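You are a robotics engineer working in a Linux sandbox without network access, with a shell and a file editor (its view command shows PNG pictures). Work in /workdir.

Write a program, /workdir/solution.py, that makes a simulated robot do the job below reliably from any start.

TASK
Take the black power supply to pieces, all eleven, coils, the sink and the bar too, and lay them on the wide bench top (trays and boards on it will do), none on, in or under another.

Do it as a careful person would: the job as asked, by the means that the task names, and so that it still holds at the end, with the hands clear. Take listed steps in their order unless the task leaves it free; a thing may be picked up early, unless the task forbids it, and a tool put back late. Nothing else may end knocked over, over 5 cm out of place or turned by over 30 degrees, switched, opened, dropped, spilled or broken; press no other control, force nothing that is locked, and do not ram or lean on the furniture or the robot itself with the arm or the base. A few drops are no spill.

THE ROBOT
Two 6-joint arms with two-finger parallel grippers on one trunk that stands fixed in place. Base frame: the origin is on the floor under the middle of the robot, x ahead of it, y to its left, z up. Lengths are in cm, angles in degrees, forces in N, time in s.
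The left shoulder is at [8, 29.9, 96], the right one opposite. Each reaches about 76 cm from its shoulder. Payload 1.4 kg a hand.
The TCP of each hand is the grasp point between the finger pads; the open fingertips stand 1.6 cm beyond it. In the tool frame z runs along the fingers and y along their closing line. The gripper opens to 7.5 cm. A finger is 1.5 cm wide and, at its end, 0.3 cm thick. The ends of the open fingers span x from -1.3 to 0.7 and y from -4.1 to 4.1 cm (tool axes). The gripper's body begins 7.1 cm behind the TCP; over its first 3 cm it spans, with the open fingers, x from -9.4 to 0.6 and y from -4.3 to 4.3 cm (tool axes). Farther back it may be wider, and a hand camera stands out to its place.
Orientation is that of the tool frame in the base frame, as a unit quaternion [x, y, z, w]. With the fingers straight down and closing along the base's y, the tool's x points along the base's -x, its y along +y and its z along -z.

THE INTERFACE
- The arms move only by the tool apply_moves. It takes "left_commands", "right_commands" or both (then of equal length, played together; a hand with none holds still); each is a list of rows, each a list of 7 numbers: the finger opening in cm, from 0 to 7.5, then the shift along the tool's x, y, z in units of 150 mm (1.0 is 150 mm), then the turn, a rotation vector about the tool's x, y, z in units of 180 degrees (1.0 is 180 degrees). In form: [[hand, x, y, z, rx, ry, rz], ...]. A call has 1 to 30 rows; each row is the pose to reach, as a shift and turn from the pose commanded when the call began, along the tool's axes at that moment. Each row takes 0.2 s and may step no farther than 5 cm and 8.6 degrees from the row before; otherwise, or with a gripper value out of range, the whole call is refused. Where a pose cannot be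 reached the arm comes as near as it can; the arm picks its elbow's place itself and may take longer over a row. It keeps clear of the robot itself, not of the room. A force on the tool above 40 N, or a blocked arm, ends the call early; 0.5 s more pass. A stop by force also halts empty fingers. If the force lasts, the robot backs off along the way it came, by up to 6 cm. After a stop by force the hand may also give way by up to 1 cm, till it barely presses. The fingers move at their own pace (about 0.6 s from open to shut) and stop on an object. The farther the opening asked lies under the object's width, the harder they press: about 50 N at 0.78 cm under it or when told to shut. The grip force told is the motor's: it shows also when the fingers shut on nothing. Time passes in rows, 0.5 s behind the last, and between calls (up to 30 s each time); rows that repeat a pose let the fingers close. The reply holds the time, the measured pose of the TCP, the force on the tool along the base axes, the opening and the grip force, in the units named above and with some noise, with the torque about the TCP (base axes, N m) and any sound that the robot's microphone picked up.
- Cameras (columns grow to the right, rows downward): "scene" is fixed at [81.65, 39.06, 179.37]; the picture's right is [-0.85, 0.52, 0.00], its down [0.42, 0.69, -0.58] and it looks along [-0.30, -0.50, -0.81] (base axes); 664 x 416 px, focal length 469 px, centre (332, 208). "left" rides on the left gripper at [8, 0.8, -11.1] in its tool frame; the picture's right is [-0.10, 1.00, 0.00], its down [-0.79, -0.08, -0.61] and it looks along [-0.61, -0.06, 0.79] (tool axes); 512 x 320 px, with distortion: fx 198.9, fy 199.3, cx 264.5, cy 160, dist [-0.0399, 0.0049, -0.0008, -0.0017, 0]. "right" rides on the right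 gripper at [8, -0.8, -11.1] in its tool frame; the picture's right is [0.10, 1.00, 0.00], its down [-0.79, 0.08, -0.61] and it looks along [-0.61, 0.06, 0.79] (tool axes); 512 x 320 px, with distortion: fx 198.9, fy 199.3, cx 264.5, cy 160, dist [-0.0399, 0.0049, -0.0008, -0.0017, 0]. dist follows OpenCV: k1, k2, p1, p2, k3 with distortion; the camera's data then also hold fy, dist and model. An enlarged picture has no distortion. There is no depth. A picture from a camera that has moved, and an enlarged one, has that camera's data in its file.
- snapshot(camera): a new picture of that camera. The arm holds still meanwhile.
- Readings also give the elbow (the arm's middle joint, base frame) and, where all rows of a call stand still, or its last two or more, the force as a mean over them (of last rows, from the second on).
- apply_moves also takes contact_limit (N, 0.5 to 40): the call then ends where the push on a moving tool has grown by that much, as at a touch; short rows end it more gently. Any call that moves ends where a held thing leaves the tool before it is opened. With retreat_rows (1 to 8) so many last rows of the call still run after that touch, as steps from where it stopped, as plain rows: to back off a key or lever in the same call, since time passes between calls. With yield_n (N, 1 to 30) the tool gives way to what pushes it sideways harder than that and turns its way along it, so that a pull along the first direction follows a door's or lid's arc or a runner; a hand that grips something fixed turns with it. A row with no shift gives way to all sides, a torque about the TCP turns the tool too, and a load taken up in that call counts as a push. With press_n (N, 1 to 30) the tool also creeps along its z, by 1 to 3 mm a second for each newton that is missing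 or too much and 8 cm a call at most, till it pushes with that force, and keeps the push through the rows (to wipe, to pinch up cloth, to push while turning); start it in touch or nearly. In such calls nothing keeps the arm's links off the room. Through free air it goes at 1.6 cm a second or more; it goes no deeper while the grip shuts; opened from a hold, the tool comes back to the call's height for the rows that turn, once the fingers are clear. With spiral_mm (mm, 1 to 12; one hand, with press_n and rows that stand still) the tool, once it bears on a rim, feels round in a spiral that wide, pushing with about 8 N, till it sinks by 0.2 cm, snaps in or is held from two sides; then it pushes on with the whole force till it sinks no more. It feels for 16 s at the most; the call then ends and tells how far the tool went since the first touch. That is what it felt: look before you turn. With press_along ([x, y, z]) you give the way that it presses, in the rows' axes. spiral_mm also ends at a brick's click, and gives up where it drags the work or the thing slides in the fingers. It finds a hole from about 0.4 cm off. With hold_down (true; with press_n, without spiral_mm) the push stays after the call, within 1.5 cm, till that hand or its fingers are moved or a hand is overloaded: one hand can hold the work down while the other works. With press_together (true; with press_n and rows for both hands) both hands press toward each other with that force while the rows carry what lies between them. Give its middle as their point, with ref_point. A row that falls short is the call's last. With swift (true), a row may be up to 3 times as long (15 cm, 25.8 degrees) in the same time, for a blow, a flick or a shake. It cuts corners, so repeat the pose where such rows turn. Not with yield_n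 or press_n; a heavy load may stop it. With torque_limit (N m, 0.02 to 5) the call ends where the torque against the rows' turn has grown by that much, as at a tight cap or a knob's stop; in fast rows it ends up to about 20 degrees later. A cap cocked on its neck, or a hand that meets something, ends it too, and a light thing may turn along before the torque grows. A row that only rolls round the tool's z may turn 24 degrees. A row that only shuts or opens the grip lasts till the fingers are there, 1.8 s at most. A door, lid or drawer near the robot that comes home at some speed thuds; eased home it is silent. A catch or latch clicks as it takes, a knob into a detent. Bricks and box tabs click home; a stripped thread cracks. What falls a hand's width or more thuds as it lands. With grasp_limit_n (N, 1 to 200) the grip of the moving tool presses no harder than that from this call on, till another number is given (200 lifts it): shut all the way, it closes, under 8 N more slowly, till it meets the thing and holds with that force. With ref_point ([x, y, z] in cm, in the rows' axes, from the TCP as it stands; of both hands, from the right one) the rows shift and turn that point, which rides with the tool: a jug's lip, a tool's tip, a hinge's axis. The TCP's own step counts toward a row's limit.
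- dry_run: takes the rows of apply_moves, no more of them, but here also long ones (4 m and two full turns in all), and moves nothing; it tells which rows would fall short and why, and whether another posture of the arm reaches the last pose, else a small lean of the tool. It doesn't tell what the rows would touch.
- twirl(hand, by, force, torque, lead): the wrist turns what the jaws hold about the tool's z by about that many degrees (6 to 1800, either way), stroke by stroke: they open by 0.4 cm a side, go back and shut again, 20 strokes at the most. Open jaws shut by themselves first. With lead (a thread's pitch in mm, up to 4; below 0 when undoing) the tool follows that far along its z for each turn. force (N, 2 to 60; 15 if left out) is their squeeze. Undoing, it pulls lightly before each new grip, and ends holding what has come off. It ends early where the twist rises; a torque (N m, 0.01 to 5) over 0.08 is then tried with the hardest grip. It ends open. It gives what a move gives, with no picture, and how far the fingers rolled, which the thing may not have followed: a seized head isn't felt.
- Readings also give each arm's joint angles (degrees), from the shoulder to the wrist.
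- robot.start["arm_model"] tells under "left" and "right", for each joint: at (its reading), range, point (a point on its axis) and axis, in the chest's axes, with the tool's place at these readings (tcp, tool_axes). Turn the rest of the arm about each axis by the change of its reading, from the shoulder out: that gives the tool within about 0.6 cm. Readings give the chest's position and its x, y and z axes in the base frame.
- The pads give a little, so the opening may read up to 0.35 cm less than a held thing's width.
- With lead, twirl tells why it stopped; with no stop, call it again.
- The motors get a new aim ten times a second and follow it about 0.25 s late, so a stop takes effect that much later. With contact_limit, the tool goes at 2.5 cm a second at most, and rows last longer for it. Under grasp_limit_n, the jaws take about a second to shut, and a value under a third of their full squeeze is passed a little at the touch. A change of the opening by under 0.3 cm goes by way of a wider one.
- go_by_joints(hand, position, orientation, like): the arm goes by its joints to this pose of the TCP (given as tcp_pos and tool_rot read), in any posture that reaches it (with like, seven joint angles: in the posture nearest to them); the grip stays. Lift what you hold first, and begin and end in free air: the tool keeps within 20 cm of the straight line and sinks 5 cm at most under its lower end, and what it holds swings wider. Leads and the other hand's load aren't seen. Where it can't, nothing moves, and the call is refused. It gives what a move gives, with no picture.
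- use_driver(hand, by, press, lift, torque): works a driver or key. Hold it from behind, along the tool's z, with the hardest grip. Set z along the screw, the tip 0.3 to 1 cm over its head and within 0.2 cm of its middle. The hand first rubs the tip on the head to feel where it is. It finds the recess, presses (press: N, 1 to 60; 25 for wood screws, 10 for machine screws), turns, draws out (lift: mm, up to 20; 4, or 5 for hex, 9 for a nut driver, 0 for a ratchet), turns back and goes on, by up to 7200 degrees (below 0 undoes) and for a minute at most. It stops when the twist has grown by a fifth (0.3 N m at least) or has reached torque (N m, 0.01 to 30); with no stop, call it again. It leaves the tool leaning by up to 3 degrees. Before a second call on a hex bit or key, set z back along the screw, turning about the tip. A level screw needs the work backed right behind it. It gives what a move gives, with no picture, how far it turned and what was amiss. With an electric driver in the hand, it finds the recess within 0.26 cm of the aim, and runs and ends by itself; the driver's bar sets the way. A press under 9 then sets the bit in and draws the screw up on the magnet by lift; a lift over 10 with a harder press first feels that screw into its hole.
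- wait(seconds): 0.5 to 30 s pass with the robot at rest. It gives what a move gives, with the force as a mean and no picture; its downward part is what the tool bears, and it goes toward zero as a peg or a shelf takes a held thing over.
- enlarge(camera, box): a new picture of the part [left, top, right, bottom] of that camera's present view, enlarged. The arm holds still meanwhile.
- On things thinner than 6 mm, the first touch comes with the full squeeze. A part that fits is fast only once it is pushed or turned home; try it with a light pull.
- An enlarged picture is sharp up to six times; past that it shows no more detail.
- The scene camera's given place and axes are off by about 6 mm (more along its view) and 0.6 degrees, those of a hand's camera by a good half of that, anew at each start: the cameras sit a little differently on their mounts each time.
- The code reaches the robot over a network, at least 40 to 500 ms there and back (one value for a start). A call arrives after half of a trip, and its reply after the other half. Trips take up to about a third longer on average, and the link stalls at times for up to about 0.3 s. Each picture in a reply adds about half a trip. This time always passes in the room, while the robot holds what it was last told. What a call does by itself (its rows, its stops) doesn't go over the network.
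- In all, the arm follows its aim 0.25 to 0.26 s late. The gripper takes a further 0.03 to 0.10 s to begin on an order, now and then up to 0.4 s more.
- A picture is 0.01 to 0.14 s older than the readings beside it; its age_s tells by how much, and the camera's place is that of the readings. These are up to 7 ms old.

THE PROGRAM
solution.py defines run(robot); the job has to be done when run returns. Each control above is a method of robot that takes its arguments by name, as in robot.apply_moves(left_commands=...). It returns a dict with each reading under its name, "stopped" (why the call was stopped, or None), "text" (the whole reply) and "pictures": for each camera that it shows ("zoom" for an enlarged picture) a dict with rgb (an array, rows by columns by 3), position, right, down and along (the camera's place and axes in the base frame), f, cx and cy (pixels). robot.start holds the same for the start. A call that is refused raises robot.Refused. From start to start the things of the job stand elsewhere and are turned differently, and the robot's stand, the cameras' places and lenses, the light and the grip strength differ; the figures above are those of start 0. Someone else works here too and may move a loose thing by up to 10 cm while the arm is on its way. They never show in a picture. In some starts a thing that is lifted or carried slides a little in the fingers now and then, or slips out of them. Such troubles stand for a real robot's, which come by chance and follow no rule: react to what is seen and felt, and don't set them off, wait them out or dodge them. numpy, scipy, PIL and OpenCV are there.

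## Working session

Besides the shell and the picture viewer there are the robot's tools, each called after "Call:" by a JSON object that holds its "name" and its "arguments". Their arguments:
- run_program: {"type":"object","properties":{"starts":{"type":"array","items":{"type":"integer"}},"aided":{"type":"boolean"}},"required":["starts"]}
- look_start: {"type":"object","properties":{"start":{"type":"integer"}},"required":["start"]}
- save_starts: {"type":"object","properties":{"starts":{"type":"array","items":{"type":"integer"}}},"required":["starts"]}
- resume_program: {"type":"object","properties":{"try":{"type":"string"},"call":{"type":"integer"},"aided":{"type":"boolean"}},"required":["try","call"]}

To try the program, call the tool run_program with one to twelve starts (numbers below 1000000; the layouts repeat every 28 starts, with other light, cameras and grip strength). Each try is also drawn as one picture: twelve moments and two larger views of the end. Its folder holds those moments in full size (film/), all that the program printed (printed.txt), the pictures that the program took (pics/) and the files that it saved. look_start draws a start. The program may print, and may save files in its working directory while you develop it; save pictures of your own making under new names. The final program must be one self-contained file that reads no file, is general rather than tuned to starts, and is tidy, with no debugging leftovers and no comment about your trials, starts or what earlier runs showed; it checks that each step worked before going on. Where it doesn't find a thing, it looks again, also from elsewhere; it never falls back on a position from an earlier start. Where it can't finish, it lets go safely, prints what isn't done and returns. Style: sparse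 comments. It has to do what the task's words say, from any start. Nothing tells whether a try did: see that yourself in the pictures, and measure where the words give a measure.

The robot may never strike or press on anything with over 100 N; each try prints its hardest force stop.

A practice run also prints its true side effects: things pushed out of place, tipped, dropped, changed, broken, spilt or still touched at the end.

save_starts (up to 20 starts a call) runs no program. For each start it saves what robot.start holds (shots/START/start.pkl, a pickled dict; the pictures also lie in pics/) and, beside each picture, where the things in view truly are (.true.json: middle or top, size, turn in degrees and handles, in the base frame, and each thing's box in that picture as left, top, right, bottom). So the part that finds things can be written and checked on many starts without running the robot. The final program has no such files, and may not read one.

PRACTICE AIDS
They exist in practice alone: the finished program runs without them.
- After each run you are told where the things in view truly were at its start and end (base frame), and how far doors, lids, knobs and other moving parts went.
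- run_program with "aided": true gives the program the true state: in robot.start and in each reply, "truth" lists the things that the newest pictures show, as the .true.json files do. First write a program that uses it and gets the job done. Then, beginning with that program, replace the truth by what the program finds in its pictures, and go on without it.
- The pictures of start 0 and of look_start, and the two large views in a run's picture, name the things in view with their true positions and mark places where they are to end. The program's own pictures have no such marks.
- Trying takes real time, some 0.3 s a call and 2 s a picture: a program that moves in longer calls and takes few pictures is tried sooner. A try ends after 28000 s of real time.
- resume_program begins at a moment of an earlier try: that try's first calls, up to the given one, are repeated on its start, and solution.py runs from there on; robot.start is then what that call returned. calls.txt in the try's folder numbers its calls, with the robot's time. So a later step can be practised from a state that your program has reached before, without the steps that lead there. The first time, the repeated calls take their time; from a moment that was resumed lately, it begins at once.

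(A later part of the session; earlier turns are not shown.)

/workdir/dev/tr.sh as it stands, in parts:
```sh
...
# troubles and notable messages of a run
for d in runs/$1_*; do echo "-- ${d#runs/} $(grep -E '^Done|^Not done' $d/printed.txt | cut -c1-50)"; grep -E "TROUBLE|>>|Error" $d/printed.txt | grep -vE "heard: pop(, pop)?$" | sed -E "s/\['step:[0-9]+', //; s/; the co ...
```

Call:
{"name": "run_program", "arguments": {"starts": [326,330,312,313,314,315,316,317,319,320,329,333], "aided": true}}

```text
start 326: the program ran to its end; ended at 947 s after 510 calls; force stops 0; side effects: none; picture: runs/050_start326/film.png
truly, at the start (base frame, cm): wide bench top top [65.0, 3.0, 76.0], turned -90.0 degrees; black supply chassis middle [53.8, 22.9, 80.1], turned -72.0 degrees; dusty supply fan middle [47.7, 24.0, 80.2], turned -72.0 degrees; black supply hood middle [53.8, 22.9, 81.4], turned -72.0 degrees; brass hood screw middle [49.5, 16.2, 84.9], turned -72.0 degrees
truly, at the end (base frame, cm): wide bench top top [65.0, 3.0, 76.0], turned -90.0 degrees; black supply chassis middle [52.4, 14.4, 80.1], turned -97.0 degrees; supply circuit board middle [50.0, 31.5, 77.9], turned -88.0 degrees; comb heat sink middle [51.3, 52.6, 78.4], turned -100.0 degrees; dusty supply fan middle [54.1, 58.5, 80.0], turned 11.0 degrees; leaved steel core middle [48.4, 48.2, 77.9], turned 129.0 degrees; taped choke coil middle [58.8, 48.1, 77.8], turned -60.0 degrees; taped choke coil middle [63.9, 46.4, 77.8], turned -60.0 degrees; leaved steel bar middle [58.1, 52.9, 76.6], turned -20.0 degrees; black supply hood middle [57.0, -41.1, 81.1], turned -168.0 degrees; brass hood screw middle [48.5, 61.5, 76.7], turned -169.0 degrees
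truly, parts that move: supply rocker switch turns from -11 (shut) to 11 (open) degrees: -11 at the start, -11 to -11 on the way, -11 at the end; scrap scale tare button slides from 0 (shut) to 2 (open) mm: -0 at the start, -0 to -0 on the way, -0 at the end; supply fan wheel turns from 0 (shut) to 360 (open) degrees: 0 at the start, 0 to 0 on the way, 0 at the end
48782856019 [  4.1  -1.9 -10. ] 3.57
[496 914] pull 3.645699958135907 0.33500865639855704 [  1.4  -0.6 -12.5] 3.57
[497 916] >> heard: pop
[497 916] pull 0.7523274648000182 4.43746688383311 [ 1.6 -0.2 -1.1] 3.57
[501 928] lay board [50.   32.   78.91] turn [ 0.  0. 10.]
[503 935] down [ 0.01 -0.04  0.26] [-0.9  1.   1.3] 3.57
[507 940] register board 2.07 [0. 0. 0.]
Done.
[510 947] end wall 1312

start 330: the program ran to its end; ended at 223 s after 162 calls; force stops 0; side effects: none; picture: runs/050_start330/film.png
truly, at the start (base frame, cm): wide bench top top [65.0, -12.0, 76.0], turned -90.0 degrees; black supply chassis middle [52.6, 10.7, 80.1], turned -100.0 degrees; dusty supply fan middle [47.7, 14.6, 80.2], turned -100.0 degrees; black supply hood middle [52.6, 10.7, 81.4], turned -100.0 degrees; brass hood screw middle [59.6, 14.5, 84.9], turned -100.0 degrees; brass hood screw middle [45.6, 6.9, 84.9], turned -100.0 degrees
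truly, at the end (base frame, cm): wide bench top top [65.0, -12.0, 76.0], turned -90.0 degrees; black supply chassis middle [52.6, 10.7, 80.1], turned -100.0 degrees; dusty supply fan middle [47.7, 14.6, 80.2], turned -100.0 degrees; black supply hood middle [52.6, 10.7, 81.4], turned -100.0 degrees; brass hood screw middle [59.6, 14.5, 84.9], turned -100.0 degrees; brass hood screw middle [45.6, 6.9, 84.9], turned -100.0 degrees
truly, parts that move: scrap scale tare button slides from 0 (shut) to 2 (open) mm: -0 at the start, -0 to -0 on the way, -0 at the end; supply rocker switch turns from -11 (shut) to 11 (open) degrees: -11 at the start, -11 to -11 on the way, -11 at the end
sight l score 0.92 share 0.81 surprise 3.1 [-0.13  0.06 -0.05]
[156 213] sight l score 0.92 share 0.81 surprise 0.5 [ 0.02  0.01 -0.05]
[158 216] TROUBLE no bare bench is in sight ['step:2007', 'prepare:1294', 'survey:1281', 'add_view:773'] w 7.47 7.5
far screw: no bare bench is in sight
Not done: far screw, near screw, hood, fan, bar, sink, coils, second coil, core, board
[162 223] end wall 262

start 312: the program ran to its end; ended at 880 s after 461 calls; force stops 0; side effects: none; picture: runs/050_start312/film.png
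truly, at the start (base frame, cm): wide bench top top [45.0, -12.0, 76.0], turned -90.0 degrees; black supply chassis middle [34.6, 15.9, 80.1], turned -77.0 degrees; supply circuit board middle [36.6, 16.4, 78.7], turned -77.0 degrees; dusty supply fan middle [28.6, 17.6, 80.2], turned -77.0 degrees; black supply hood middle [34.6, 15.9, 81.4], turned -77.0 degrees; brass hood screw middle [39.5, 22.2, 84.9], turned -77.0 degrees; brass hood screw middle [29.7, 9.7, 84.9], turned -77.0 degrees; dust brush middle [55.0, 23.0, 76.8], turned -86.0 degrees; scrap scale tare button middle [55.4, 41.0, 77.9], slid to -0.0 (shut 0.0, open 0.2); thumb screw middle [59.2, 5.0, 84.9], turned -90.0 degrees; mended supply connector middle [62.5, 31.0, 76.5], turned 0.0 degrees; start bridge middle [62.5, 33.0, 76.5], turned 0.0 degrees; sleeved loom middle [63.9, 24.6, 76.8]; supply rocker switch middle [67.4, 21.6, 80.6], turned to -11.0 degrees (shut -11.0, open 11.0); sponge middle [64.4, 12.9, 77.6]; supply fan wheel middle [69.3, 28.9, 80.3], turned to 0.0 degrees (shut 0.0, open 360.0)
truly, at the end (base frame, cm): 
truly, parts that move: scrap scale tare button slides from 0 (shut) to 2 (open) mm: -0 at the start, -0 to -0 on the way, -0 at the end; supply rocker switch turns from -11 (shut) to 11 (open) degrees: -11 at the start, -11 to -11 on the way, -11 at the end; supply fan wheel turns from 0 (shut) to 360 (open) degrees: 0 at the start, 0 to 0 on the way, 0 at the end
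38 [  1.4  -0.6 -11.2] 3.58
[447 847] pull 3.515215967174939 0.5242006894472553 [  1.9  -1.  -12. ] 3.58
[448 848] >> heard: pop
[448 848] pull 0.7339851287972579 4.503718578374986 [-1.2  0.4 -1.3] 3.58
[452 860] lay board [33.   19.   79.03] turn [-0. -0. 70.]
[454 868] down [-0.03 -0.04  0.18] [-0.7 -0.5  5.8] 3.58
[458 873] register board 2.83 [ 0.45 -0.3   0.  ]
Done.
[461 880] end wall 1295

start 313: the program ran to its end; ended at 707 s after 460 calls; force stops 0; side effects: none; picture: runs/050_start313/film.png
truly, at the start (base frame, cm): wide bench top top [50.0, -12.0, 76.0], turned -90.0 degrees; black supply chassis middle [40.2, 12.9, 80.1], turned -94.0 degrees; black supply hood middle [40.2, 12.9, 81.4], turned -94.0 degrees; brass hood screw middle [46.7, 17.4, 84.9], turned -94.0 degrees; brass hood screw middle [33.6, 8.4, 84.9], turned -94.0 degrees; dust brush middle [60.0, 23.0, 76.8], turned -86.0 degrees; thumb screw middle [64.2, 5.0, 84.9], turned -90.0 degrees; scrap scale tare button middle [60.4, 41.0, 77.9], slid to -0.0 (shut 0.0, open 0.2)
truly, at the end (base frame, cm): wide bench top top [50.0, -12.0, 76.0], turned -90.0 degrees; black supply chassis middle [41.2, 3.8, 80.1], turned -99.0 degrees; supply circuit board middle [40.4, 19.1, 77.9], turned -40.0 degrees; comb heat sink middle [42.4, 42.9, 78.4], turned -31.0 degrees; leaved steel core middle [38.1, 37.9, 78.5], turned -41.0 degrees; taped choke coil middle [47.9, 36.7, 77.2], turned -98.0 degrees; leaved steel bar middle [48.1, 42.9, 76.6], turned -21.0 degrees; black supply hood middle [41.9, -57.0, 81.1], turned 178.0 degrees; brass hood screw middle [48.6, 49.0, 77.1], turned -9.0 degrees; brass hood screw middle [44.6, 48.3, 77.1], turned 170.0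 degrees; copper coil middle [60.2, -36.0, 77.8], turned -125.0 degrees; choke core middle [60.5, -34.7, 77.8], turned -125.0 degrees; scrap scale tare button middle [60.4, 41.0, 77.9], slid to -0.0 (shut 0.0, open 0.2); copper coil middle [61.6, -33.9, 77.8], turned -125.0 degrees; copper coil middle [61.5, -42.9, 77.8], turned -70.0 degrees; choke core middle [61.5, -44.2, 77.8], turned -70.0 degrees
truly, parts that move: scrap scale tare button slides from 0 (shut) to 2 (open) mm: -0 at the start, -0 to -0 on the way, -0 at the end; supply rocker switch turns from -11 (shut) to 11 (open) degrees: -11 at the start, -11 to -11 on the way, -11 at the end; supply fan wheel turns from 0 (shut) to 360 (open) degrees: 0 at the start, 0 to 0 on the way, 0 at the end
54 surprise 24.9 [ 0.36 -0.37 -0.16]
[446 679] pull 2.633153693487742 0.16766853080386568 [  1.   -0.9 -10.6] 3.55
[447 681] >> heard: pop
[447 681] pull 0.704365173559907 3.294833145291676 [-0.3 -0.2 -1.9] 3.55
[451 692] lay board [40.   19.   79.03] turn [-0.  0. 60.]
[453 697] down [ 0.18 -0.15  0.09] [-1.  -0.5  1.8] 3.55
[457 702] register board 2.42 [0. 0. 0.]
Done.
[460 707] end wall 1081

start 314: the program ran to its end; ended at 785 s after 428 calls; force stops 0; side effects: none; picture: runs/050_start314/film.png
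truly, at the start (base frame, cm): wide bench top top [50.0, -7.0, 76.0], turned -90.0 degrees; black supply chassis middle [47.5, 5.8, 80.1], turned -73.0 degrees; dusty supply fan middle [41.4, 7.0, 80.2], turned -73.0 degrees; black supply hood middle [47.5, 5.8, 81.4], turned -73.0 degrees; brass hood screw middle [52.0, 12.4, 84.9], turned -73.0 degrees; brass hood screw middle [43.1, -0.8, 84.9], turned -73.0 degrees; thumb screw middle [64.2, 10.0, 84.9], turned -90.0 degrees; dust brush middle [60.0, 28.0, 76.8], turned -86.0 degrees; choke core middle [60.6, -29.7, 77.8], turned -125.0 degrees; copper coil middle [60.2, -31.0, 77.8], turned -125.0 degrees; copper coil middle [61.6, -28.9, 77.8], turned -125.0 degrees; pliers middle [65.4, -17.8, 76.8], turned -15.0 degrees; supply hood middle [70.0, 5.0, 80.4], turned -90.0 degrees; sponge middle [69.0, 17.0, 77.6]; copper coil middle [61.5, -37.9, 77.8], turned -70.0 degrees
truly, at the end (base frame, cm): wide bench top top [50.0, -7.0, 76.0], turned -90.0 degrees; black supply chassis middle [42.7, 2.6, 80.1], turned -98.0 degrees; supply circuit board middle [44.6, 2.3, 78.7], turned -98.0 degrees; comb heat sink middle [46.4, 43.5, 78.4], turned -108.0 degrees; dusty supply fan middle [51.2, 47.2, 80.0], turned -28.0 degrees; leaved steel core middle [38.5, -1.2, 78.8], turned -98.0 degrees; taped choke coil middle [37.9, 5.0, 78.6], turned -79.0 degrees; taped choke coil middle [38.7, 2.6, 78.4], turned -79.0 degrees; black supply hood middle [44.1, -56.6, 81.1], turned -111.0 degrees; brass hood screw middle [43.7, 51.7, 77.1], turned -37.0 degrees; brass hood screw middle [51.5, 52.7, 76.7], turned -117.0 degrees; thumb screw middle [64.2, 10.0, 84.9], turned -90.0 degrees; board screw middle [65.8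, -0.2, 76.6], turned -90.0 degrees; pliers middle [65.4, -17.8, 76.8], turned -15.0 degrees; supply hood middle [70.0, 5.0, 80.4], turned -90.0 degrees; choke core middle [60.6, -29.7, 77.8], turned -125.0 degrees
truly, parts that move: scrap scale tare button slides from 0 (shut) to 2 (open) mm: -0 at the start, -0 to -0 on the way, -0 at the end; supply rocker switch turns from -11 (shut) to 11 (open) degrees: -11 at the start, -11 to -11 on the way, -11 at the end; supply fan wheel turns from 0 (shut) to 360 (open) degrees: 0 at the start, 0 to 0 on the way, 0 at the end
 3.2 [-0.07  0.02  0.15]
[416 755] seek second coil left [32.5   3.21 79.  ] 13 -0.07 [40.77  2.05 77.93] [ 0.03 -0.01  1.  ]
[422 769] seek second coil left [ 32.5  -12.38  79.  ] 13 -0.15 [36.53  2.99 82.22] [-0.09  0.09 -0.99]
[428 784] seek second coil left [ 48.76 -12.38  79.  ] 13 -0.21 [ 59.89 -15.38  78.13] [-0.83  0.54 -0.13]
[428 784] TROUBLE put off second coil
[428 784] end wall 1176

start 315: the program ran to its end; ended at 816 s after 456 calls; force stops 0; side effects: none; picture: runs/050_start315/film.png
truly, at the start (base frame, cm): wide bench top top [45.0, 3.0, 76.0], turned -90.0 degrees; black supply chassis middle [40.8, 10.0, 80.1], turned -77.0 degrees; dusty supply fan middle [34.8, 11.7, 80.2], turned -77.0 degrees; black supply hood middle [40.8, 10.0, 81.4], turned -77.0 degrees; brass hood screw middle [45.7, 16.3, 84.9], turned -77.0 degrees; brass hood screw middle [35.9, 3.8, 84.9], turned -77.0 degrees; thumb screw middle [59.2, 20.0, 84.9], turned -90.0 degrees; choke core middle [55.6, -19.7, 77.8], turned -125.0 degrees; copper coil middle [55.2, -21.0, 77.8], turned -125.0 degrees; copper coil middle [56.6, -18.9, 77.8], turned -125.0 degrees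; supply hood middle [65.0, 15.0, 80.4], turned -90.0 degrees; pliers middle [60.4, -7.8, 76.8], turned -15.0 degrees; dust brush middle [55.0, 38.0, 76.8], turned -86.0 degrees; steel yoke middle [58.1, -21.5, 77.8], turned -125.0 degrees; dead supply board middle [64.5, 15.0, 79.2], turned -90.0 degrees; dead power supply middle [64.5, 15.0, 80.1], turned -90.0 degrees
truly, at the end (base frame, cm): wide bench top top [45.0, 3.0, 76.0], turned -90.0 degrees; black supply chassis middle [41.2, 3.4, 80.1], turned -99.0 degrees; supply circuit board middle [35.6, 20.4, 77.9], turned -30.0 degrees; leaved steel core middle [37.4, 42.1, 78.5], turned -31.0 degrees; taped choke coil middle [43.4, 39.5, 77.8], turned -19.0 degrees; black supply hood middle [38.5, -49.9, 81.1], turned -171.0 degrees; brass hood screw middle [38.2, 57.4, 77.1], turned 30.0 degrees; brass hood screw middle [36.0, 51.6, 77.1], turned -170.0 degrees; dust brush middle [55.0, 38.0, 76.8], turned -86.0 degrees; choke core middle [56.5, -29.2, 77.8], turned -70.0 degrees; copper coil middle [56.5, -27.9, 77.8], turned -70.0 degrees; copper coil middle [57.3, -30.2, 77.8], turned -70.0 degrees; copper coil middle [55.2, -21.0, 77.8], turned -125.0 degrees; hard disk middle [60.0, -40.5, 77.3], turned -84.0 degrees; steel yoke middle [59.4, -28.1, 77.8], turned -70.0 degrees; thumb screw middle [59.2, 20.0, 84.9], turned -90.0 degrees
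truly, parts that move: scrap scale tare button slides from 0 (shut) to 2 (open) mm: -0 at the start, -0 to -0 on the way, -0 at the end; supply rocker switch turns from -11 (shut) to 11 (open) degrees: -11 at the start, -11 to -11 on the way, -11 at the end
ise 22.1 [ 0.12 -0.17  0.02]
[442 784] pull 2.6410406363893912 0.16225490579979862 [  1.7  -0.8 -10.1] 3.57
[443 786] >> heard: pop
[443 786] pull 1.4114379027759298 2.594213317720701 [ 0.7 -1.  -2.6] 3.57
[447 797] lay board [35.   20.   79.03] turn [ 0.  0. 70.]
[449 805] down [0.01 0.09 0.02] [-0.2 -0.4  2.2] 3.57
[453 810] register board 2.72 [-0.3   0.15  0.  ]
Done.
[456 816] end wall 1253

start 316: the program ran to its end; ended at 1016 s after 536 calls; force stops 0; side effects: none; picture: runs/050_start316/film.png
truly, at the start (base frame, cm): wide bench top top [60.0, -2.0, 76.0], turned -90.0 degrees; black supply chassis middle [50.9, 13.9, 80.1], turned -40.0 degrees; dusty supply fan middle [45.0, 11.6, 80.2], turned -40.0 degrees; black supply hood middle [50.9, 13.9, 81.4], turned -40.0 degrees; brass hood screw middle [51.0, 21.8, 84.9], turned -40.0 degrees; brass hood screw middle [50.7, 5.9, 84.9], turned -40.0 degrees; dust brush middle [70.0, 33.0, 76.8], turned -86.0 degrees; thumb screw middle [74.2, 15.0, 84.9], turned -90.0 degrees
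truly, at the end (base frame, cm): wide bench top top [60.0, -2.0, 76.0], turned -90.0 degrees; black supply chassis middle [48.9, 13.6, 80.1], turned -94.0 degrees; supply circuit board middle [50.9, 13.5, 78.7], turned -94.0 degrees; comb heat sink middle [50.6, 9.3, 79.4], turned -94.0 degrees; leaved steel core middle [45.0, 9.6, 78.8], turned -94.0 degrees; taped choke coil middle [45.1, 10.8, 79.3], turned -94.0 degrees; taped choke coil middle [44.9, 8.4, 79.3], turned -94.0 degrees; leaved steel bar middle [45.0, 9.6, 81.9], turned -94.0 degrees; black supply hood middle [52.1, -42.3, 81.0], turned 7.0 degrees; brass hood screw middle [49.8, 57.5, 77.1], turned 13.0 degrees
truly, parts that move: supply rocker switch turns from -11 (shut) to 11 (open) degrees: -11 at the start, -11 to -11 on the way, -11 at the end; scrap scale tare button slides from 0 (shut) to 2 (open) mm: -0 at the start, -0 to -0 on the way, -0 at the end; supply fan wheel turns from 0 (shut) to 360 (open) degrees: 0 at the start, 0 to 0 on the way, 0 at the end
6  0.22 -0.19] [-0.5 -0.6 12.7] -8.335905887092778
[527 998] sight l score 0.51 share 0.65 surprise 28.4 [-0.49 -0.31  0.03]
[529 999] sight l score 0.36 share 0.56 surprise 177.9 [-0.04  0.54  0.63]
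[529 999] TROUBLE the supply has moved ['step:2018', 'take_out:1677', 'hover:1323'] w 5.19 0.0
bar: the supply has moved
Not done: bar, sink, coils, second coil, core, board
[536 1016] end wall 1419

start 317: the program ran to its end; ended at 989 s after 490 calls; force stops 0; side effects: none; picture: runs/050_start317/film.png
truly, at the start (base frame, cm): wide bench top top [60.0, -2.0, 76.0], turned -90.0 degrees; black supply chassis middle [52.4, 22.4, 80.1], turned -116.0 degrees; dusty supply fan middle [48.8, 27.5, 80.2], turned -116.0 degrees; black supply hood middle [52.4, 22.4, 81.4], turned -116.0 degrees; brass hood screw middle [60.2, 24.1, 84.9], turned -116.0 degrees; brass hood screw middle [44.7, 20.7, 84.9], turned -116.0 degrees
truly, at the end (base frame, cm): wide bench top top [60.0, -2.0, 76.0], turned -90.0 degrees; black supply chassis middle [47.2, 4.6, 80.1], turned -98.0 degrees; supply circuit board middle [44.4, 21.8, 77.9], turned -89.0 degrees; dusty supply fan middle [53.0, 56.5, 80.0], turned -20.0 degrees; leaved steel core middle [57.8, 44.8, 78.5], turned -60.0 degrees; black supply hood middle [52.1, -49.1, 81.0], turned 175.0 degrees; brass hood screw middle [46.6, 58.0, 77.1], turned 4.0 degrees; brass hood screw middle [50.4, 52.6, 77.1], turned 170.0 degrees
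truly, parts that move: scrap scale tare button slides from 0 (shut) to 2 (open) mm: -0 at the start, -0 to -0 on the way, -0 at the end; supply rocker switch turns from -11 (shut) to 11 (open) degrees: -11 at the start, -11 to -11 on the way, -11 at the end; supply fan wheel turns from 0 (shut) to 360 (open) degrees: 0 at the start, 0 to 0 on the way, 0 at the end
656055 [ 0.9  0.8 -8.7] 3.54
[476 956] pull 3.447177157006138 0.5481898597413277 [  1.   -0.7 -10.6] 3.54
[477 958] >> heard: pop
[477 958] pull 1.026486622965038 4.173958959472984 [-0.1  0.5 -2. ] 3.54
[481 970] lay board [45.   22.   79.12] turn [ 0.  0. 10.]
[483 977] down [-0.12 -0.02  0.22] [-0.8 -0.5  2.8] 3.54
[487 982] register board 2.15 [ 0.   -0.15  0.  ]
Done.
[490 989] end wall 1503

start 319: the program ran to its end; ended at 903 s after 543 calls; force stops 0; side effects: none; picture: runs/050_start319/film.png
truly, at the start (base frame, cm): wide bench top top [50.0, -2.0, 76.0], turned -90.0 degrees; black supply chassis middle [44.5, 23.5, 80.1], turned -94.0 degrees; dusty supply fan middle [39.2, 26.8, 80.2], turned -94.0 degrees; black supply hood middle [44.5, 23.5, 81.4], turned -94.0 degrees; brass hood screw middle [51.0, 28.1, 84.9], turned -94.0 degrees; brass hood screw middle [38.0, 18.9, 84.9], turned -94.0 degrees; dust brush middle [60.0, 33.0, 76.8], turned -86.0 degrees; thumb screw middle [64.2, 15.0, 84.9], turned -90.0 degrees; sponge middle [69.0, 22.0, 77.6]; scrap scale tare button middle [60.4, 51.0, 77.9], slid to -0.0 (shut 0.0, open 0.2)
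truly, at the end (base frame, cm): wide bench top top [50.0, -2.0, 76.0], turned -90.0 degrees; black supply chassis middle [43.3, 4.2, 80.1], turned -99.0 degrees; supply circuit board middle [40.5, 26.7, 77.9], turned -30.0 degrees; dusty supply fan middle [45.9, 55.4, 80.0], turned -30.0 degrees; leaved steel core middle [46.6, 44.8, 78.5], turned -40.0 degrees; taped choke coil middle [43.3, 50.4, 77.8], turned -30.0 degrees; taped choke coil middle [33.8, 47.7, 77.8], turned -20.0 degrees; leaved steel bar middle [40.0, 18.4, 76.6], turned -73.0 degrees; black supply hood middle [43.6, -52.8, 81.1], turned -112.0 degrees; brass hood screw middle [38.0, 57.3, 77.1], turned 148.0 degrees; brass hood screw middle [38.0, 52.7, 77.1], turned -170.0 degrees; dust brush middle [60.0, 33.0, 76.8], turned -86.0 degrees; choke core middle [61.5, -34.2, 77.8], turned -70.0 degrees; copper coil middle [61.5, -32.9, 77.8], turned -70.0 degrees; copper coil middle [60.2, -26.0, 77.8], turned -125.0 degrees; copper coil middle [62.3, -35.2, 77.8], turned -70.0 degrees
truly, parts that move: scrap scale tare button slides from 0 (shut) to 2 (open) mm: -0 at the start, -0 to -0 on the way, -0 at the end; supply fan wheel turns from 0 (shut) to 360 (open) degrees: 0 at the start, 0 to 0 on the way, 0 at the end
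prise 36.7 [ 0.42 -0.46 -0.22]
[529 873] pull 2.57702192105333 0.22548767878525666 [  1.   0. -11.] 3.55
[530 875] >> heard: pop
[530 875] pull 1.0958735493886564 2.945201971813148 [-0.6  0.5 -2.8] 3.55
[534 886] lay board [40.   27.   79.14] turn [-0.  0. 70.]
[536 892] down [-0.04 -0.04  0.04] [-0.3 -0.1  3. ] 3.55
[540 898] register board 2.77 [ 0.15 -0.3   0.  ]
Done.
[543 902] end wall 1374

start 320: the program ran to its end; ended at 756 s after 461 calls; force stops 0; side effects: none; picture: runs/050_start320/film.png
truly, at the start (base frame, cm): wide bench top top [55.0, -2.0, 76.0], turned -90.0 degrees; black supply chassis middle [49.9, 18.1, 80.1], turned -29.0 degrees; dusty supply fan middle [44.6, 14.7, 80.2], turned -29.0 degrees; black supply hood middle [49.9, 18.1, 81.4], turned -29.0 degrees; brass hood screw middle [48.6, 25.9, 84.9], turned -29.0 degrees; brass hood screw middle [51.3, 10.2, 84.9], turned -29.0 degrees; dust brush middle [65.0, 33.0, 76.8], turned -86.0 degrees; thumb screw middle [69.2, 15.0, 84.9], turned -90.0 degrees
truly, at the end (base frame, cm): wide bench top top [55.0, -2.0, 76.0], turned -90.0 degrees; black supply chassis middle [45.1, 0.8, 80.1], turned -103.0 degrees; supply circuit board middle [47.0, 0.4, 78.7], turned -103.0 degrees; comb heat sink middle [46.1, -3.7, 79.4], turned -103.0 degrees; dusty supply fan middle [40.3, 4.9, 80.2], turned -103.0 degrees; leaved steel core middle [40.6, -2.6, 78.8], turned -103.0 degrees; taped choke coil middle [40.9, -1.4, 79.3], turned -103.0 degrees; taped choke coil middle [40.3, -3.8, 79.3], turned -103.0 degrees; leaved steel bar middle [40.6, -2.6, 81.9], turned -103.0 degrees; black supply hood middle [47.1, -38.9, 81.1], turned -125.0 degrees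; brass hood screw middle [44.7, 43.5, 77.1], turned 49.0 degrees; dust brush middle [65.0, 33.0, 76.8], turned -86.0 degrees; choke core middle [66.5, -34.2, 77.8], turned -70.0 degrees; copper coil middle [66.5, -32.9, 77.8], turned -70.0 degrees
truly, parts that move: scrap scale tare button slides from 0 (shut) to 2 (open) mm: -0 at the start, -0 to -0 on the way, -0 at the end; supply rocker switch turns from -11 (shut) to 11 (open) degrees: -11 at the start, -11 to -11 on the way, -11 at the end; supply fan wheel turns from 0 (shut) to 360 (open) degrees: 0 at the start, 0 to 0 on the way, 0 at the end
share 0.65 surprise 65.6 [ 0.83 -0.81  0.19]
[445 733] slide left ((2.5, -6.9, 7.7), 0, 20) [-2.17 -1.03  1.9 ]
[447 736] sight l score 0.35 share 0.58 surprise 97.8 [-0.86  0.88 -0.08]
[454 745] TROUBLE the grip missed ['step:2018', 'take_out:1669', 'arrange:1385', 'close_on:1337'] w 1.37 7.46
fan: the grip missed
Not done: fan, bar, sink, coils, second coil, core, board
[461 756] end wall 1093

start 329: the program ran to its end; ended at 843 s after 469 calls; force stops 0; side effects: none; picture: runs/050_start329/film.png
truly, at the start (base frame, cm): wide bench top top [60.0, -7.0, 76.0], turned -90.0 degrees; black supply chassis middle [56.0, 15.0, 80.1], turned -103.0 degrees; supply circuit board middle [57.9, 14.5, 78.7], turned -103.0 degrees; dusty supply fan middle [51.3, 19.2, 80.2], turned -103.0 degrees; black supply hood middle [56.0, 15.0, 81.4], turned -103.0 degrees; brass hood screw middle [63.1, 18.5, 84.9], turned -103.0 degrees; brass hood screw middle [48.8, 11.5, 84.9], turned -103.0 degrees
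truly, at the end (base frame, cm): wide bench top top [60.0, -7.0, 76.0], turned -90.0 degrees; black supply chassis middle [48.5, 4.8, 80.1], turned -96.0 degrees; supply circuit board middle [49.7, 18.8, 77.9], turned 173.0 degrees; dusty supply fan middle [56.2, 45.4, 80.0], turned -18.0 degrees; leaved steel core middle [57.0, 38.7, 78.5], turned -19.0 degrees; taped choke coil middle [50.5, 41.1, 77.8], turned -18.0 degrees; taped choke coil middle [44.5, 42.7, 77.8], turned -8.0 degrees; black supply hood middle [51.9, -52.6, 81.1], turned -169.0 degrees; brass hood screw middle [56.3, 52.3, 77.1], turned 68.0 degrees
truly, parts that move: scrap scale tare button slides from 0 (shut) to 2 (open) mm: -0 at the start, -0 to -0 on the way, -0 at the end; supply rocker switch turns from -11 (shut) to 11 (open) degrees: -11 at the start, -11 to -11 on the way, -11 at the end; supply fan wheel turns from 0 (shut) to 360 (open) degrees: 0 at the start, 0 to 0 on the way, 0 at the end; dead supply fan wheel turns from 0 (shut) to 360 (open) degrees: 0 at the start, 0 to 0 on the way, 0 at the end
914336 [-1.  -0.9 -9.1] 3.55
[455 810] pull 3.55579942797155 0.4746870901403213 [  0.7  -0.5 -12.2] 3.55
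[456 812] >> heard: pop
[456 812] pull 1.4547539085558867 3.790505553815862 [-1.   0.9 -2.1] 3.55
[460 824] lay board [49.   19.   79.12] turn [ -0.  -0. -90.]
[462 831] down [-0.04 -0.06  0.02] [0.8 0.7 1.4] 3.55
[466 837] register board 2.76 [-0.15  0.45  0.  ]
Done.
[469 843] end wall 1285

start 333: the program ran to its end; ended at 824 s after 464 calls; force stops 0; side effects: none; picture: runs/050_start333/film.png
truly, at the start (base frame, cm): wide bench top top [60.0, -17.0, 76.0], turned -90.0 degrees; black supply chassis middle [54.0, 8.0, 80.1], turned -100.0 degrees; dusty supply fan middle [49.1, 11.9, 80.2], turned -100.0 degrees; black supply hood middle [54.0, 8.0, 81.4], turned -100.0 degrees; brass hood screw middle [61.0, 11.8, 84.9], turned -100.0 degrees; brass hood screw middle [47.0, 4.1, 84.9], turned -100.0 degrees
truly, at the end (base frame, cm): wide bench top top [60.0, -17.0, 76.0], turned -90.0 degrees; black supply chassis middle [48.1, 4.3, 80.1], turned -96.0 degrees; supply circuit board middle [50.2, 18.8, 77.9], turned 173.0 degrees; comb heat sink middle [57.2, 37.4, 78.4], turned -107.0 degrees; dusty supply fan middle [48.4, 40.3, 80.0], turned -58.0 degrees; leaved steel core middle [51.2, 26.4, 78.5], turned -57.0 degrees; taped choke coil middle [46.9, 31.8, 77.8], turned -121.0 degrees; taped choke coil middle [60.6, 26.1, 77.8], turned -110.0 degrees; leaved steel bar middle [60.9, 31.7, 76.6], turned -61.0 degrees; black supply hood middle [51.0, -49.5, 81.0], turned 174.0 degrees; brass hood screw middle [59.1, 43.0, 77.1], turned 26.0 degrees; brass hood screw middle [53.6, 42.8, 77.1], turned 163.0 degrees
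truly, parts that move: scrap scale tare button slides from 0 (shut) to 2 (open) mm: -0 at the start, -0 to -0 on the way, -0 at the end; supply rocker switch turns from -11 (shut) to 11 (open) degrees: -11 at the start, -11 to -11 on the way, -11 at the end; supply fan wheel turns from 0 (shut) to 360 (open) degrees: 0 at the start, 0 to 0 on the way, 0 at the end
.2 [ 0.8  -0.23  0.03]
[450 793] pull 2.6122640525909446 0.1753749289761828 [  0.9   0.  -10.2] 3.55
[451 794] >> heard: pop
[451 794] pull 1.2993754812914773 2.7177190811691645 [-1.4 -0.4 -2.3] 3.55
[455 806] lay board [50.   19.   79.03] turn [ -0.   0. -90.]
[457 813] down [ 0.09  0.1  -0.11] [-0.5 -0.5  1. ] 3.55
[461 819] register board 2.58 [-0.3   0.45  0.  ]
Done.
[464 824] end wall 1328
```

```bash
cd /workdir; cat src/c_bench.py | sed -n 1,75p; grep -E "TROUBLE|=====" runs/050_start330/printed.txt | head -3 | cut -c1-150
```

```text
class Bench:
    """A map of the bench top: where it is bare, and what has been laid on it."""
    X0, Y0, STEP = 10.0, -80.0, 0.5

    def __init__(self):
        x, y = np.meshgrid(self.X0 + self.STEP * np.arange(170), self.Y0 + self.STEP * np.arange(320))
        self.cells = np.dstack([x, y, np.full_like(x, BENCH_Z)])
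        self.bare = np.zeros(x.shape, bool)
        self.seen = np.zeros(x.shape, bool)
        self.top = np.zeros(x.shape, bool)
        self.edge = None
        self.laid = {}

    def index(self, points):
        return np.round((points[..., :2] - [self.X0, self.Y0]) / self.STEP).astype(np.int32)

    def at(self, grid, points):
        i = np.clip(self.index(points), 0, np.array(grid.shape[::-1]) - 1)
        return grid[i[..., 1], i[..., 0]]

    def cover(self, points):
        mask = np.zeros(self.bare.shape, np.uint8)
        return cv2.fillConvexPoly(mask, cv2.convexHull(self.index(points)), 1) > 0

    def distance(self, mask):
        return cv2.distanceTransform((~mask).astype(np.uint8), cv2.DIST_L2, 5) * self.STEP

    def apart(self, box, others):
        gaps = self.distance(self.cover(box))
        return all(gaps[self.cover(other)].min(initial=9) > 0.4 for other in others)

    def add_view(self, cam, known):
        """Takes in a whole picture of a hand camera, but for its fingers and the known things, the supply first."""
        rgb = cv2.GaussianBlur(cam.pic["rgb"].astype(np.float32), (0, 0), 1.2)
        flat, shown = cam.flatten(rgb, BENCH_Z, self.X0, self.Y0, *self.bare.shape[::-1], self.STEP)
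        u = cam.project(self.cells)
        shown &= (u[..., 1] < 118) | (np.abs(u[..., 0] - 266) > 75 + 1.1 * (u[..., 1] - 118))
        shown &= norm(self.cells - cam.c) < 1.65 * (cam.c[2] - BENCH_Z)
        for points in known:
            shown &= self.distance(self.cover(np.vstack([points, cam.hit(cam.project(points), BENCH_Z)]))) > 1.5
        light = flat.mean(2)
        usual = np.median(flat[shown & (light >= np.percentile(light[shown], 85))], 0)
        share = flat / usual
        bare = shown & (share.mean(2) > 0.68) & (np.ptp(share, axis=2) < 0.16 * share.mean(2))
        bare = (np.where(shown, bare, self.bare) & (self.cells[..., 0] > (self.edge or 0) - 1)).astype(np.uint8)
        count, labels = cv2.connectedComponents(cv2.morphologyEx(bare, cv2.MORPH_OPEN, np.ones((5, 5))))
        beside = (self.distance(self.cover(known[0])) < 10) & (self.cells[..., 0] > known[0][:, 0].mean() - 3)
        bench = np.bincount(labels[self.bare | beside], minlength=count) > 60
        bench[0] = False
        self.bare[shown] = bench[labels[shown]]
        self.seen |= shown
        if not self.bare.any():
            raise Trouble("no bare bench is in sight")
        self.top = self.cover(self.cells[self.bare])
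        rows = np.nonzero(self.bare.any(1))[0]
        first = self.bare[rows].argmax(1)
        shows = self.seen[rows, first - 1] & self.seen[rows, first - 3] & (first < self.top[rows].argmax(1) + 3)
        if self.edge is None and shows.sum() > 25:
            self.edge = np.median(self.cells[0, first[shows], 0])

    def clutter(self, supply):
        """Cells that are not known to be bare bench, or that lie beside a laid piece."""
        other = ~self.bare & (self.distance(self.cover(supply)) > 5) | (self.cells[..., 0] < self.edge + 0.5)
        for box in self.laid.values():
            other |= self.distance(self.cover(box)) < 1.2
        return other

    def room(self, known):
        """How far each cell lies from other things, and from the rim that is left empty."""
        inner = cv2.erode(self.top.astype(np.uint8), np.ones((27, 9))) > 0
        bare = self.bare | (self.distance(self.cover(known[0])) <= 2)
        taken = ~(bare & inner) | (self.cells[..., 0] > self.edge + 32)
        for points in known:
[0 0] ===== prepare [0. 0. 0.]  wall 0
[14 20] TROUBLE no bare bench is in sight ['step:2007', 'prepare:1294', 'survey:1281', 'add_view:773'] w 7.47 7.5
[16 24] ===== prepare [  51.25   10.45 -100.3 ]  wall 26
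```

```bash
cd /workdir; sed -n '/===== hood/,$p' runs/050_start320/printed.txt | grep -v "^[a-z]" | sed -E "s/\['step:[0-9]+', /[/; s/score //; s/share //; s/surprise //" | tr -s ' ' | cut -c1-110 | head -52
```

```text
[240 382] ===== hood [ 45.73 -0.03 -102.9 ] wall 587
[243 388] sight r 0.94 0.82 7.0 [-0.31 -1.65 -0.38]
[245 391] sight r 0.94 0.85 3.1 [-0.01 -0.1 -0.08]
[247 393] sight r 0.94 0.83 3.5 [-0.01 0. -0.04]
[251 398] hood right ((0, 0, 10.0), 180, 35)
[253 402] sight r 0.95 0.83 1.6 [-0.08 -0.14 -0.01]
[255 404] sight r 0.90 0.90 2.1 [0.15 0.03 0.11]
[262 413] hood up [-0.12 0.02 0.82] [-0.35 0.65 -0.08] [ 0.3 0.2 -3.8] 0.26
[263 416] hood up [ 0. -0.09 3.71] [-0.66 0.91 -0.27] [-2.4 1.3 -4.1] 0.26
[264 418] hood up [-0.15 -0.08 7.36] [-0.56 0.29 0.05] [ 0.4 -0.1 -3.5] 0.26
[265 420] hood up [-0.28 -0.26 10.44] [-0.49 0.2 0.03] [-0.5 -1. -3.4] 0.26
[266 421] hood up [ 0.01 -0.12 10.44] [-0.41 0.17 -0.14] [-2.2 -0.5 -4.7] 0.26
[266 421] lay hood [ 46. -55. 86.55] turn [ -0. 0. -80.]
[267 427] >> stopped in row 24 (right hand): the held thing left the tool; the commanded pose is now the measu
[267 427] TROUBLE it slipped ['lift_hood:1641', 'lay:1516', 'check_hold:1341'] w 7.49 0.0
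[268 428] miss left True 0.11 0.4
[269 429] renewed False [ 0.04 0.1 -0.04]
[271 432] miss right True 0.10 1.1
[272 433] renewed False [-0.08 0.04 0.03]
[272 433] ===== recover [ 47.57 0.84 -100.36] ['hood'] wall 649
[279 442] seek hood right [ 46.24 -45.95 79. ] 13 0.88 [ 46.73 -39.45 81.14] [ 0.01 -0. 1. ]
[285 456] seek hood right [ 46.68 -30.36 79. ] 13 0.79 [ 46.67 -39.3 80.92] [ 0.02 -0. 1. ]
[291 469] seek hood right [ 47.12 -14.76 79. ] 13 -0.04 [ 43.99 -29.64 86.42] [-0.44 0.51 0.74]
[297 491] seek hood right [47.57 0.84 79. ] 13 -0.23 [47.68 1.11 81.49] [0.02 0.01 1. ]
[303 514] seek hood right [ 46.73 -39.45 81.14] 4 0.88 [ 46.88 -39.39 81.08] [0.01 0. 1. ]
[304 521] ===== fan [ 47.57 0.84 -100.36] wall 790
[306 524] sight l 0.52 0.64 8.5 [-1.07 0.1 0.25]
[306 524] slide left ((2.5, -6.9, 7.7), 0, 20) [-3.41 -1.35 -2.28]
[308 527] sight l 0.35 0.56 98.2 [-0.86 0.81 -0.06]
[315 536] TROUBLE the grip missed ['take_out:1669', 'arrange:1385', 'close_on:1337'] w 1.37 7.46
[320 544] ===== fan [ 46.71 -0.4 -97.75] wall 819
[322 548] sight l 0.58 0.63 63.3 [ 0.85 -0.82 0.22]
[322 548] slide left ((2.5, -6.9, 7.7), 0, 20) [-3.28 -1.24 -1.68]
[324 550] sight l 0.35 0.56 98.9 [-0.82 0.87 -0.08]
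[330 559] TROUBLE the grip missed ['take_out:1669', 'arrange:1385', 'close_on:1337'] w 1.34 7.46
[335 567] ===== fan [ 46.54 -0.45 -98.38] wall 843
[337 570] sight l 0.57 0.63 65.9 [ 0.9 -0.79 0.21]
[337 570] slide left ((2.5, -6.9, 7.7), 0, 20) [-3.11 -1.21 -1.01]
[339 573] sight l 0.35 0.58 98.1 [-0.84 0.86 -0.06]
[345 581] TROUBLE the grip missed ['take_out:1669', 'arrange:1385', 'close_on:1337'] w 1.37 7.46
[350 590] ===== fan [ 46.37 -0.48 -99.07] wall 869
[352 593] sight l 0.58 0.66 64.5 [ 0.82 -0.79 0.25]
[352 593] slide left ((2.5, -6.9, 7.7), 0, 20) [-2.97 -1.14 -0.54]
[354 596] sight l 0.37 0.58 89.9 [-0.77 0.85 -0.1 ]
[361 605] TROUBLE the grip missed ['take_out:1669', 'arrange:1385', 'close_on:1337'] w 1.34 7.46
[366 614] ===== fan [ 46.25 -0.48 -99.48] wall 897
[368 617] sight l 0.56 0.61 60.4 [ 0.84 -0.77 0.21]
[368 617] slide left ((2.5, -6.9, 7.7), 0, 20) [-2.79 -1.11 0.15]
[370 620] sight l 0.35 0.59 99.5 [-0.84 0.9 -0.1 ]
[376 628] TROUBLE the grip missed ['take_out:1669', 'arrange:1385', 'close_on:1337'] w 1.37 7.46
[381 636] ===== fan [ 46.02 -0.55 -100.16] wall 928
[383 640] sight l 0.55 0.66 71.9 [ 0.87 -0.83 0.23]
```

```bash
cd /workdir; f(){ grep -v "^[a-z]" | sed -E "s/\['step:[0-9]+', /[/; s/score //; s/share //; s/surprise //; s/([0-9]\.[0-9]{2})[0-9]+/\1/g" | tr -s ' ' | cut -c1-100; }; sed -n '1,/===== hood/p' runs/050_start320/printed.txt | f | grep -v rise; echo; cat runs/050_start316/printed.txt | f | grep -v "rise\|hood up\|miss \|renewed" | head -95
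```

```text
[0 0] ===== prepare [0. 0. 0.] wall 0
[6 8] sight l 0.90 0.68 2.8 [-11.33 7.72 0.85]
[8 11] sight l 0.92 0.86 6.6 [0.56 0.31 0.19]
[10 13] sight l 0.91 0.80 27.5 [ 0.26 -0.54 0.01]
[12 16] sight l 0.93 0.92 57.6 [ 0.53 -0.58 -0.12]
[16 22] area 684.0 2.58
[16 22] edge 34.0 work [ 44.3 -1. -100. ] [ 7.89 5.4 10.39 2.9 1.4 2.2 ]
[16 22] ===== far screw [ 49.82 18.19 -31.73] wall 24
[18 25] sight l 0.92 0.80 17.5 [-0.45 0.43 0.06]
[18 25] slide left ((0, 0, 10.0), 0, 20) [ -5.79 -18.89 -68.96]
[20 27] sight l 0.86 0.78 30.1 [-0.43 0.43 -0.22]
[27 36] TROUBLE the grip missed ['unscrew:1585', 'arrange:1385', 'close_on:1337'] w 1.55 7.55
[32 44] ===== far screw [ 50.19 17.33 -30.51] wall 49
[34 47] sight l 0.92 0.81 0.7 [0.1 0.03 0.07]
[34 47] slide left ((0, 0, 10.0), 0, 20) [ -5.84 -18.34 -69.51]
[36 49] sight l 0.87 0.82 8.7 [-0.12 0.17 -0.19]
[43 58] TROUBLE the grip missed ['unscrew:1585', 'arrange:1385', 'close_on:1337'] w 1.54 7.55
[48 65] ===== far screw [ 50.01 17.17 -30.57] wall 74
[50 68] sight l 0.92 0.79 0.9 [0.06 0.03 0.1 ]
[50 68] slide left ((0, 0, 10.0), 0, 20) [ -5.69 -18.2 -69.46]
[52 70] sight l 0.87 0.82 8.4 [-0.09 0.16 -0.19]
[64 91] sight l 0.88 0.84 2.2 [ 0.75 -0.95 -0.04]
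[66 94] strokes 35 -94.55 35.44
[68 98] sight l 0.19 0.80 12.6 [ 0.16 0.03 -0.39]
[136 197] lay far screw [41. 50. 78.4] turn [ 0. 0. 60.]
[137 203] >> stopped in row 25 (left hand): the held thing left the tool; the commanded pose is now 
[137 203] TROUBLE it slipped ['unscrew:1612', 'lay:1516', 'check_hold:1341'] w 0.03 7.55
[140 209] miss left True 0.26 0.4
[141 210] renewed False [ 0.16 -0.03 -0.05]
[142 211] miss right True 0.13 0.3
[143 212] renewed False [-0.01 -0.02 -0.13]
[143 212] ===== recover [ 45.16 -0.28 -99.04] ['far screw'] wall 334
[150 221] seek far screw left [41.55 47.1 79. ] 13 0.83 [44.08 42.77 77.3 ] [0.51 0.03 0.86]
[156 232] seek far screw left [42.75 31.31 79. ] 13 0.66 [44.61 43.22 76.72] [-0.1 -0.03 -0.99]
[162 244] seek far screw left [43.96 15.51 79. ] 13 -0.26 [42.41 4.48 83. ] [ 0.06 -0.05 -1. ]
[164 251] sight l 0.68 0.81 192.4 [-0.96 -1.02 -0.39]
[167 254] sight l 0.94 0.82 152.3 [ 2.17 -0.92 -0.04]
[170 257] sight l 0.94 0.82 28.3 [-0.61 -0.2 0.12]
[171 257] seek far screw left [45.16 -0.28 79. ] 13 -0.16 [38.68 -3.33 78.25] [ 0.03 -0.02 1. ]
[177 271] seek far screw left [44.08 42.77 77.3 ] 4 0.83 [44.08 42.92 76.94] [ 0.07 -0.08 0.99]
[178 276] ===== near screw [ 45.93 0.16 -102.52] wall 421
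[180 279] sight l 0.92 0.84 6.3 [-0.28 0.04 0.04]
[182 282] strokes 15 -150.67 64.32
[184 285] sight l 0.85 0.73 4.8 [-0.17 0.12 0.06]
[234 366] lay near screw [49. 52. 78.55] turn [ 0. 0. 70.]
[236 376] down [ 0.11 -0.07 0.65] [-1.9 -0.5 3.6] 1.17
[240 382] register near screw 1.21 [1.05 1.05 0. ]
[240 382] ===== hood [ 45.73 -0.03 -102.9 ] wall 587

[0 0] ===== prepare [0. 0. 0.] wall 0
[6 8] sight l 0.83 0.66 6.5 [-12.33 9.39 0.27]
[8 10] sight l 0.89 0.80 8.7 [ 0.08 -0.18 -0.02]
[10 12] sight l 0.89 0.84 24.3 [ 0.14 -0.01 0.4 ]
[12 15] sight l 0.93 0.98 4.1 [0.03 0.01 0.16]
[16 20] area 566.0 2.18
[16 20] edge 36.5 work [ 46.8 14. -100. ] [2.2 0.5 5.09 2.1 4.8 7. ]
[16 20] ===== far screw [ 49.66 14.02 -37.54] wall 23
[18 22] sight l 0.91 0.84 5.5 [0.08 0.01 0.22]
[18 22] slide left ((0, 0, 10.0), 90, 0) [ -2.76 -0.07 -62.37]
[20 25] sight l 0.87 0.84 8.4 [0.19 0.02 0.28]
[32 44] sight l 0.87 0.82 2.7 [-0.42 -0.19 -0.07]
[34 46] strokes 15 -108.60 81.39
[36 49] sight l 0.48 0.98 2.8 [ 0.01 -0.08 0.13]
[75 112] lay far screw [47. 59. 78.53] turn [-0. 0. 50.]
[77 121] down [0.04 0.05 0.15] [0.6 0.7 0.1] 1.12
[81 127] register far screw 1.55 [ 1.05 -0.45 0. ]
[81 127] ===== near screw [ 47.35 13.98 -95.24] wall 155
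[83 131] sight l 0.91 0.83 1.7 [ 0.01 -0.01 -0.08]
[85 134] strokes 15 -135.46 79.53
[87 137] sight l 0.87 0.71 10.1 [0.18 0.54 0.01]
[126 204] lay near screw [54. 59. 78.65] turn [11.58 -3.2 -9.96]
[128 213] down [0.59 0.29 0.82] [ 0.6 -0.3 0.8] 1.15
[132 218] register near screw 0.11 [-0.9 -1.5 0. ]
[132 218] ===== recover [ 47.13 14.11 -96.24] ['near screw'] wall 283
[139 227] seek near screw left [54.9 60.06 77.1 ] 4 1.70 [53.91 58.06 76.43] [-1. 0.05 -0.02]
[140 233] ===== hood [ 47.13 14.11 -96.24] wall 303
[143 238] sight r 0.86 0.76 3.4 [-0.41 -2.35 -0.52]
[145 240] sight r 0.93 0.84 3.4 [-0.06 -0.09 0.35]
[147 242] sight r 0.93 0.67 1.5 [ 0.05 0.07 -0.05]
[151 247] hood right ((0, 0, 10.0), 180, 60)
[153 251] sight r 0.94 0.70 0.3 [-0.02 -0.01 -0.06]
[155 254] sight r 0.79 0.99 2.6 [ 0.12 -0.07 0.06]
[165 270] lay hood [ 51. -46. 86.12] turn [ 0. 0. -70.]
[166 272] DROP hood [48.51 4.03 97.61]
[169 275] >> stopped in row 2 (right hand): the force on the tool changed by as much as was asked; t
[169 275] TROUBLE it slipped ['lift_hood:1641', 'lay:1516', 'check_hold:1341'] w 7.5 0.01
[174 283] ===== recover [ 48.03 14.56 -95.45] ['hood'] wall 363
[181 292] seek hood right [48.62 4.54 79. ] 13 -0.28 [46.89 12.98 81.84] [0. 0.07 1. ]
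[187 312] seek hood right [48.03 14.56 79. ] 13 -0.25 [61.26 13.39 82.37] [ 0.01 -0.08 1. ]
[193 329] seek hood right [64.5 4.54 79. ] 13 -0.19 [62.66 11.72 81.89] [ 0.02 -0.03 1. ]
[199 348] seek hood right [41.5 20.13 79. ] 13 -0.36 [46.94 14.11 88.34] [-0.05 -0. 1. ]
[205 368] seek hood right [41.5 4.54 79. ] 13 -0.24 [46.37 13.73 83.42] [0.13 0.07 0.99]
[211 389] seek hood right [ 41.5 -11.05 79. ] 13 1.74 [ 42.97 -22.75 80.93] [ 0. -0.28 -0.96]
[217 410] seek hood right [ 42.97 -22.75 80.93] 4 1.80 [ 42.78 -22.8 80.89] [ 0. -0.27 -0.96]
[217 410] pick hood right -5.7 pad [-1.84 -7.23 1.12] along [ 0.01 -0. -1. ] close [ 0.21 0.98 -0. ]
[226 440] lay hood [ 44. -45. 83.12] turn [ 12.34 11.45 -69.53]
[228 447] down [0.11 0.1 0.17] [ 0.5 -0.3 -0.2] 0.19
[232 452] register hood 2.20 [-0.3 0.6 0. ]
[233 454] ===== fan [ 48.03 14.56 -95.45] wall 628
[235 457] sight l 0.55 0.64 5.8 [-0.99 0.1 0.18]
[237 460] sight l 0.64 0.77 12.0 [ 0.1 -0.01 -0.06]
[239 463] sight l 0.56 0.74 9.0 [0.08 0.25 0.31]
[242 470] sight r 0.50 0.67 35.3 [0.4 0.71 0.14]
[245 475] sight r 0.52 0.58 4.9 [-0.21 -0.07 -0.05]
[249 484] held [-0.19 0.18 0.17] [-0.29 0.23 -0.32] [-1.1 -2.1 13.6] -8.28
[253 488] sight l 0.50 0.65 31.1 [-0.55 -0.28 0.17]
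[255 492] sight l 0.49 0.60 3.8 [0.08 0.25 0.09]
[262 503] >> heard: pop
[262 503] pull 0.74 2.09 [-0.3 0. -0.9] 2.41
[263 505] lay fan [52. 53. 82.94] turn [ 0. 0. 70.]
[265 513] down [0.27 0.23 0.19] [ 2.3 0.7 -0.2] 2.41
[269 518] register fan 1.56 [-0.15 -0.15 0. ]
[269 518] ===== bar [ 48.1 13.9 -93.21] wall 724
[271 521] sight l 0.60 0.77 3.2 [-0.12 -0.11 -0.07]
[275 527] sight l 0.56 0.64 2.9 [-0.02 -0.17 0.12]
[277 529] sight l 0.33 0.55 312.4 [0.23 0.83 0.81]
[277 529] TROUBLE the supply has moved ['take_out:1677', 'hover:1323'] w 5.18 0.0
[281 542] ===== bar [ 48.16 13.81 -93.32] wall 758
[283 544] sight l 0.61 0.65 0.8 [-0.02 0.01 0.08]
[285 547] sight l 0.61 0.80 5.8 [ 0.2 0.07 -0.02]
[287 551] sight l 0.57 0.73 3.1 [0.04 0.1 0.18]
[290 558] sight r 0.47 0.62 34.3 [0.41 0.75 0.13]
[293 563] sight r 0.49 0.59 2.6 [-0.19 -0.1 0.05]
[299 573] held [-0.16 0.01 0.25] [-0.23 0.04 -0.27] [-0.4 -1.9 13.3] -8.22
[303 578] sight l 0.53 0.65 31.3 [-0.54 -0.36 0.11]
[305 580] sight l 0.40 0.55 116.5 [0.01 0.56 0.55]
[305 580] TROUBLE the supply has moved ['take_out:1677', 'hover:1323'] w 5.2 0.0
[309 593] ===== bar [ 48.23 13.84 -93.36] wall 819
[311 596] sight l 0.60 0.65 0.3 [-0.06 0.05 0.06]
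[313 598] sight l 0.63 0.83 4.2 [ 0.11 0.08 -0.09]
[315 602] sight l 0.57 0.73 2.4 [0.05 0.14 0.13]
[318 609] sight r 0.48 0.62 33.2 [0.41 0.73 0.08]
[321 614] sight r 0.54 0.60 0.6 [-0.08 -0. 0.03]
[325 622] held [-0.16 0.14 0.23] [-0.32 0.15 -0.25] [-1.5 -2.1 13.8] -8.28
[329 627] sight l 0.52 0.63 30.3 [-0.57 -0.33 0.1 ]
[331 629] sight l 0.38 0.57 125.4 [0.03 0.51 0.59]
[331 629] TROUBLE the supply has moved ['take_out:1677', 'hover:1323'] w 5.18 0.01
[335 642] ===== bar [ 48.22 13.82 -93.43] wall 879
[337 644] sight l 0.60 0.65 0.4 [-0.05 0.01 0.07]
[339 647] sight l 0.62 0.81 4.9 [ 0.12 0.13 -0.1 ]
[341 651] sight l 0.56 0.73 2.7 [0.07 0.14 0.13]
[344 658] sight r 0.47 0.61 32.9 [0.39 0.75 0.05]
[347 663] sight r 0.51 0.59 1.2 [-0.07 -0.07 0.04]
[351 671] held [-0.34 0.37 0.32] [-0.36 0.36 -0.25] [-1.5 -2.1 12.5] -8.27
```

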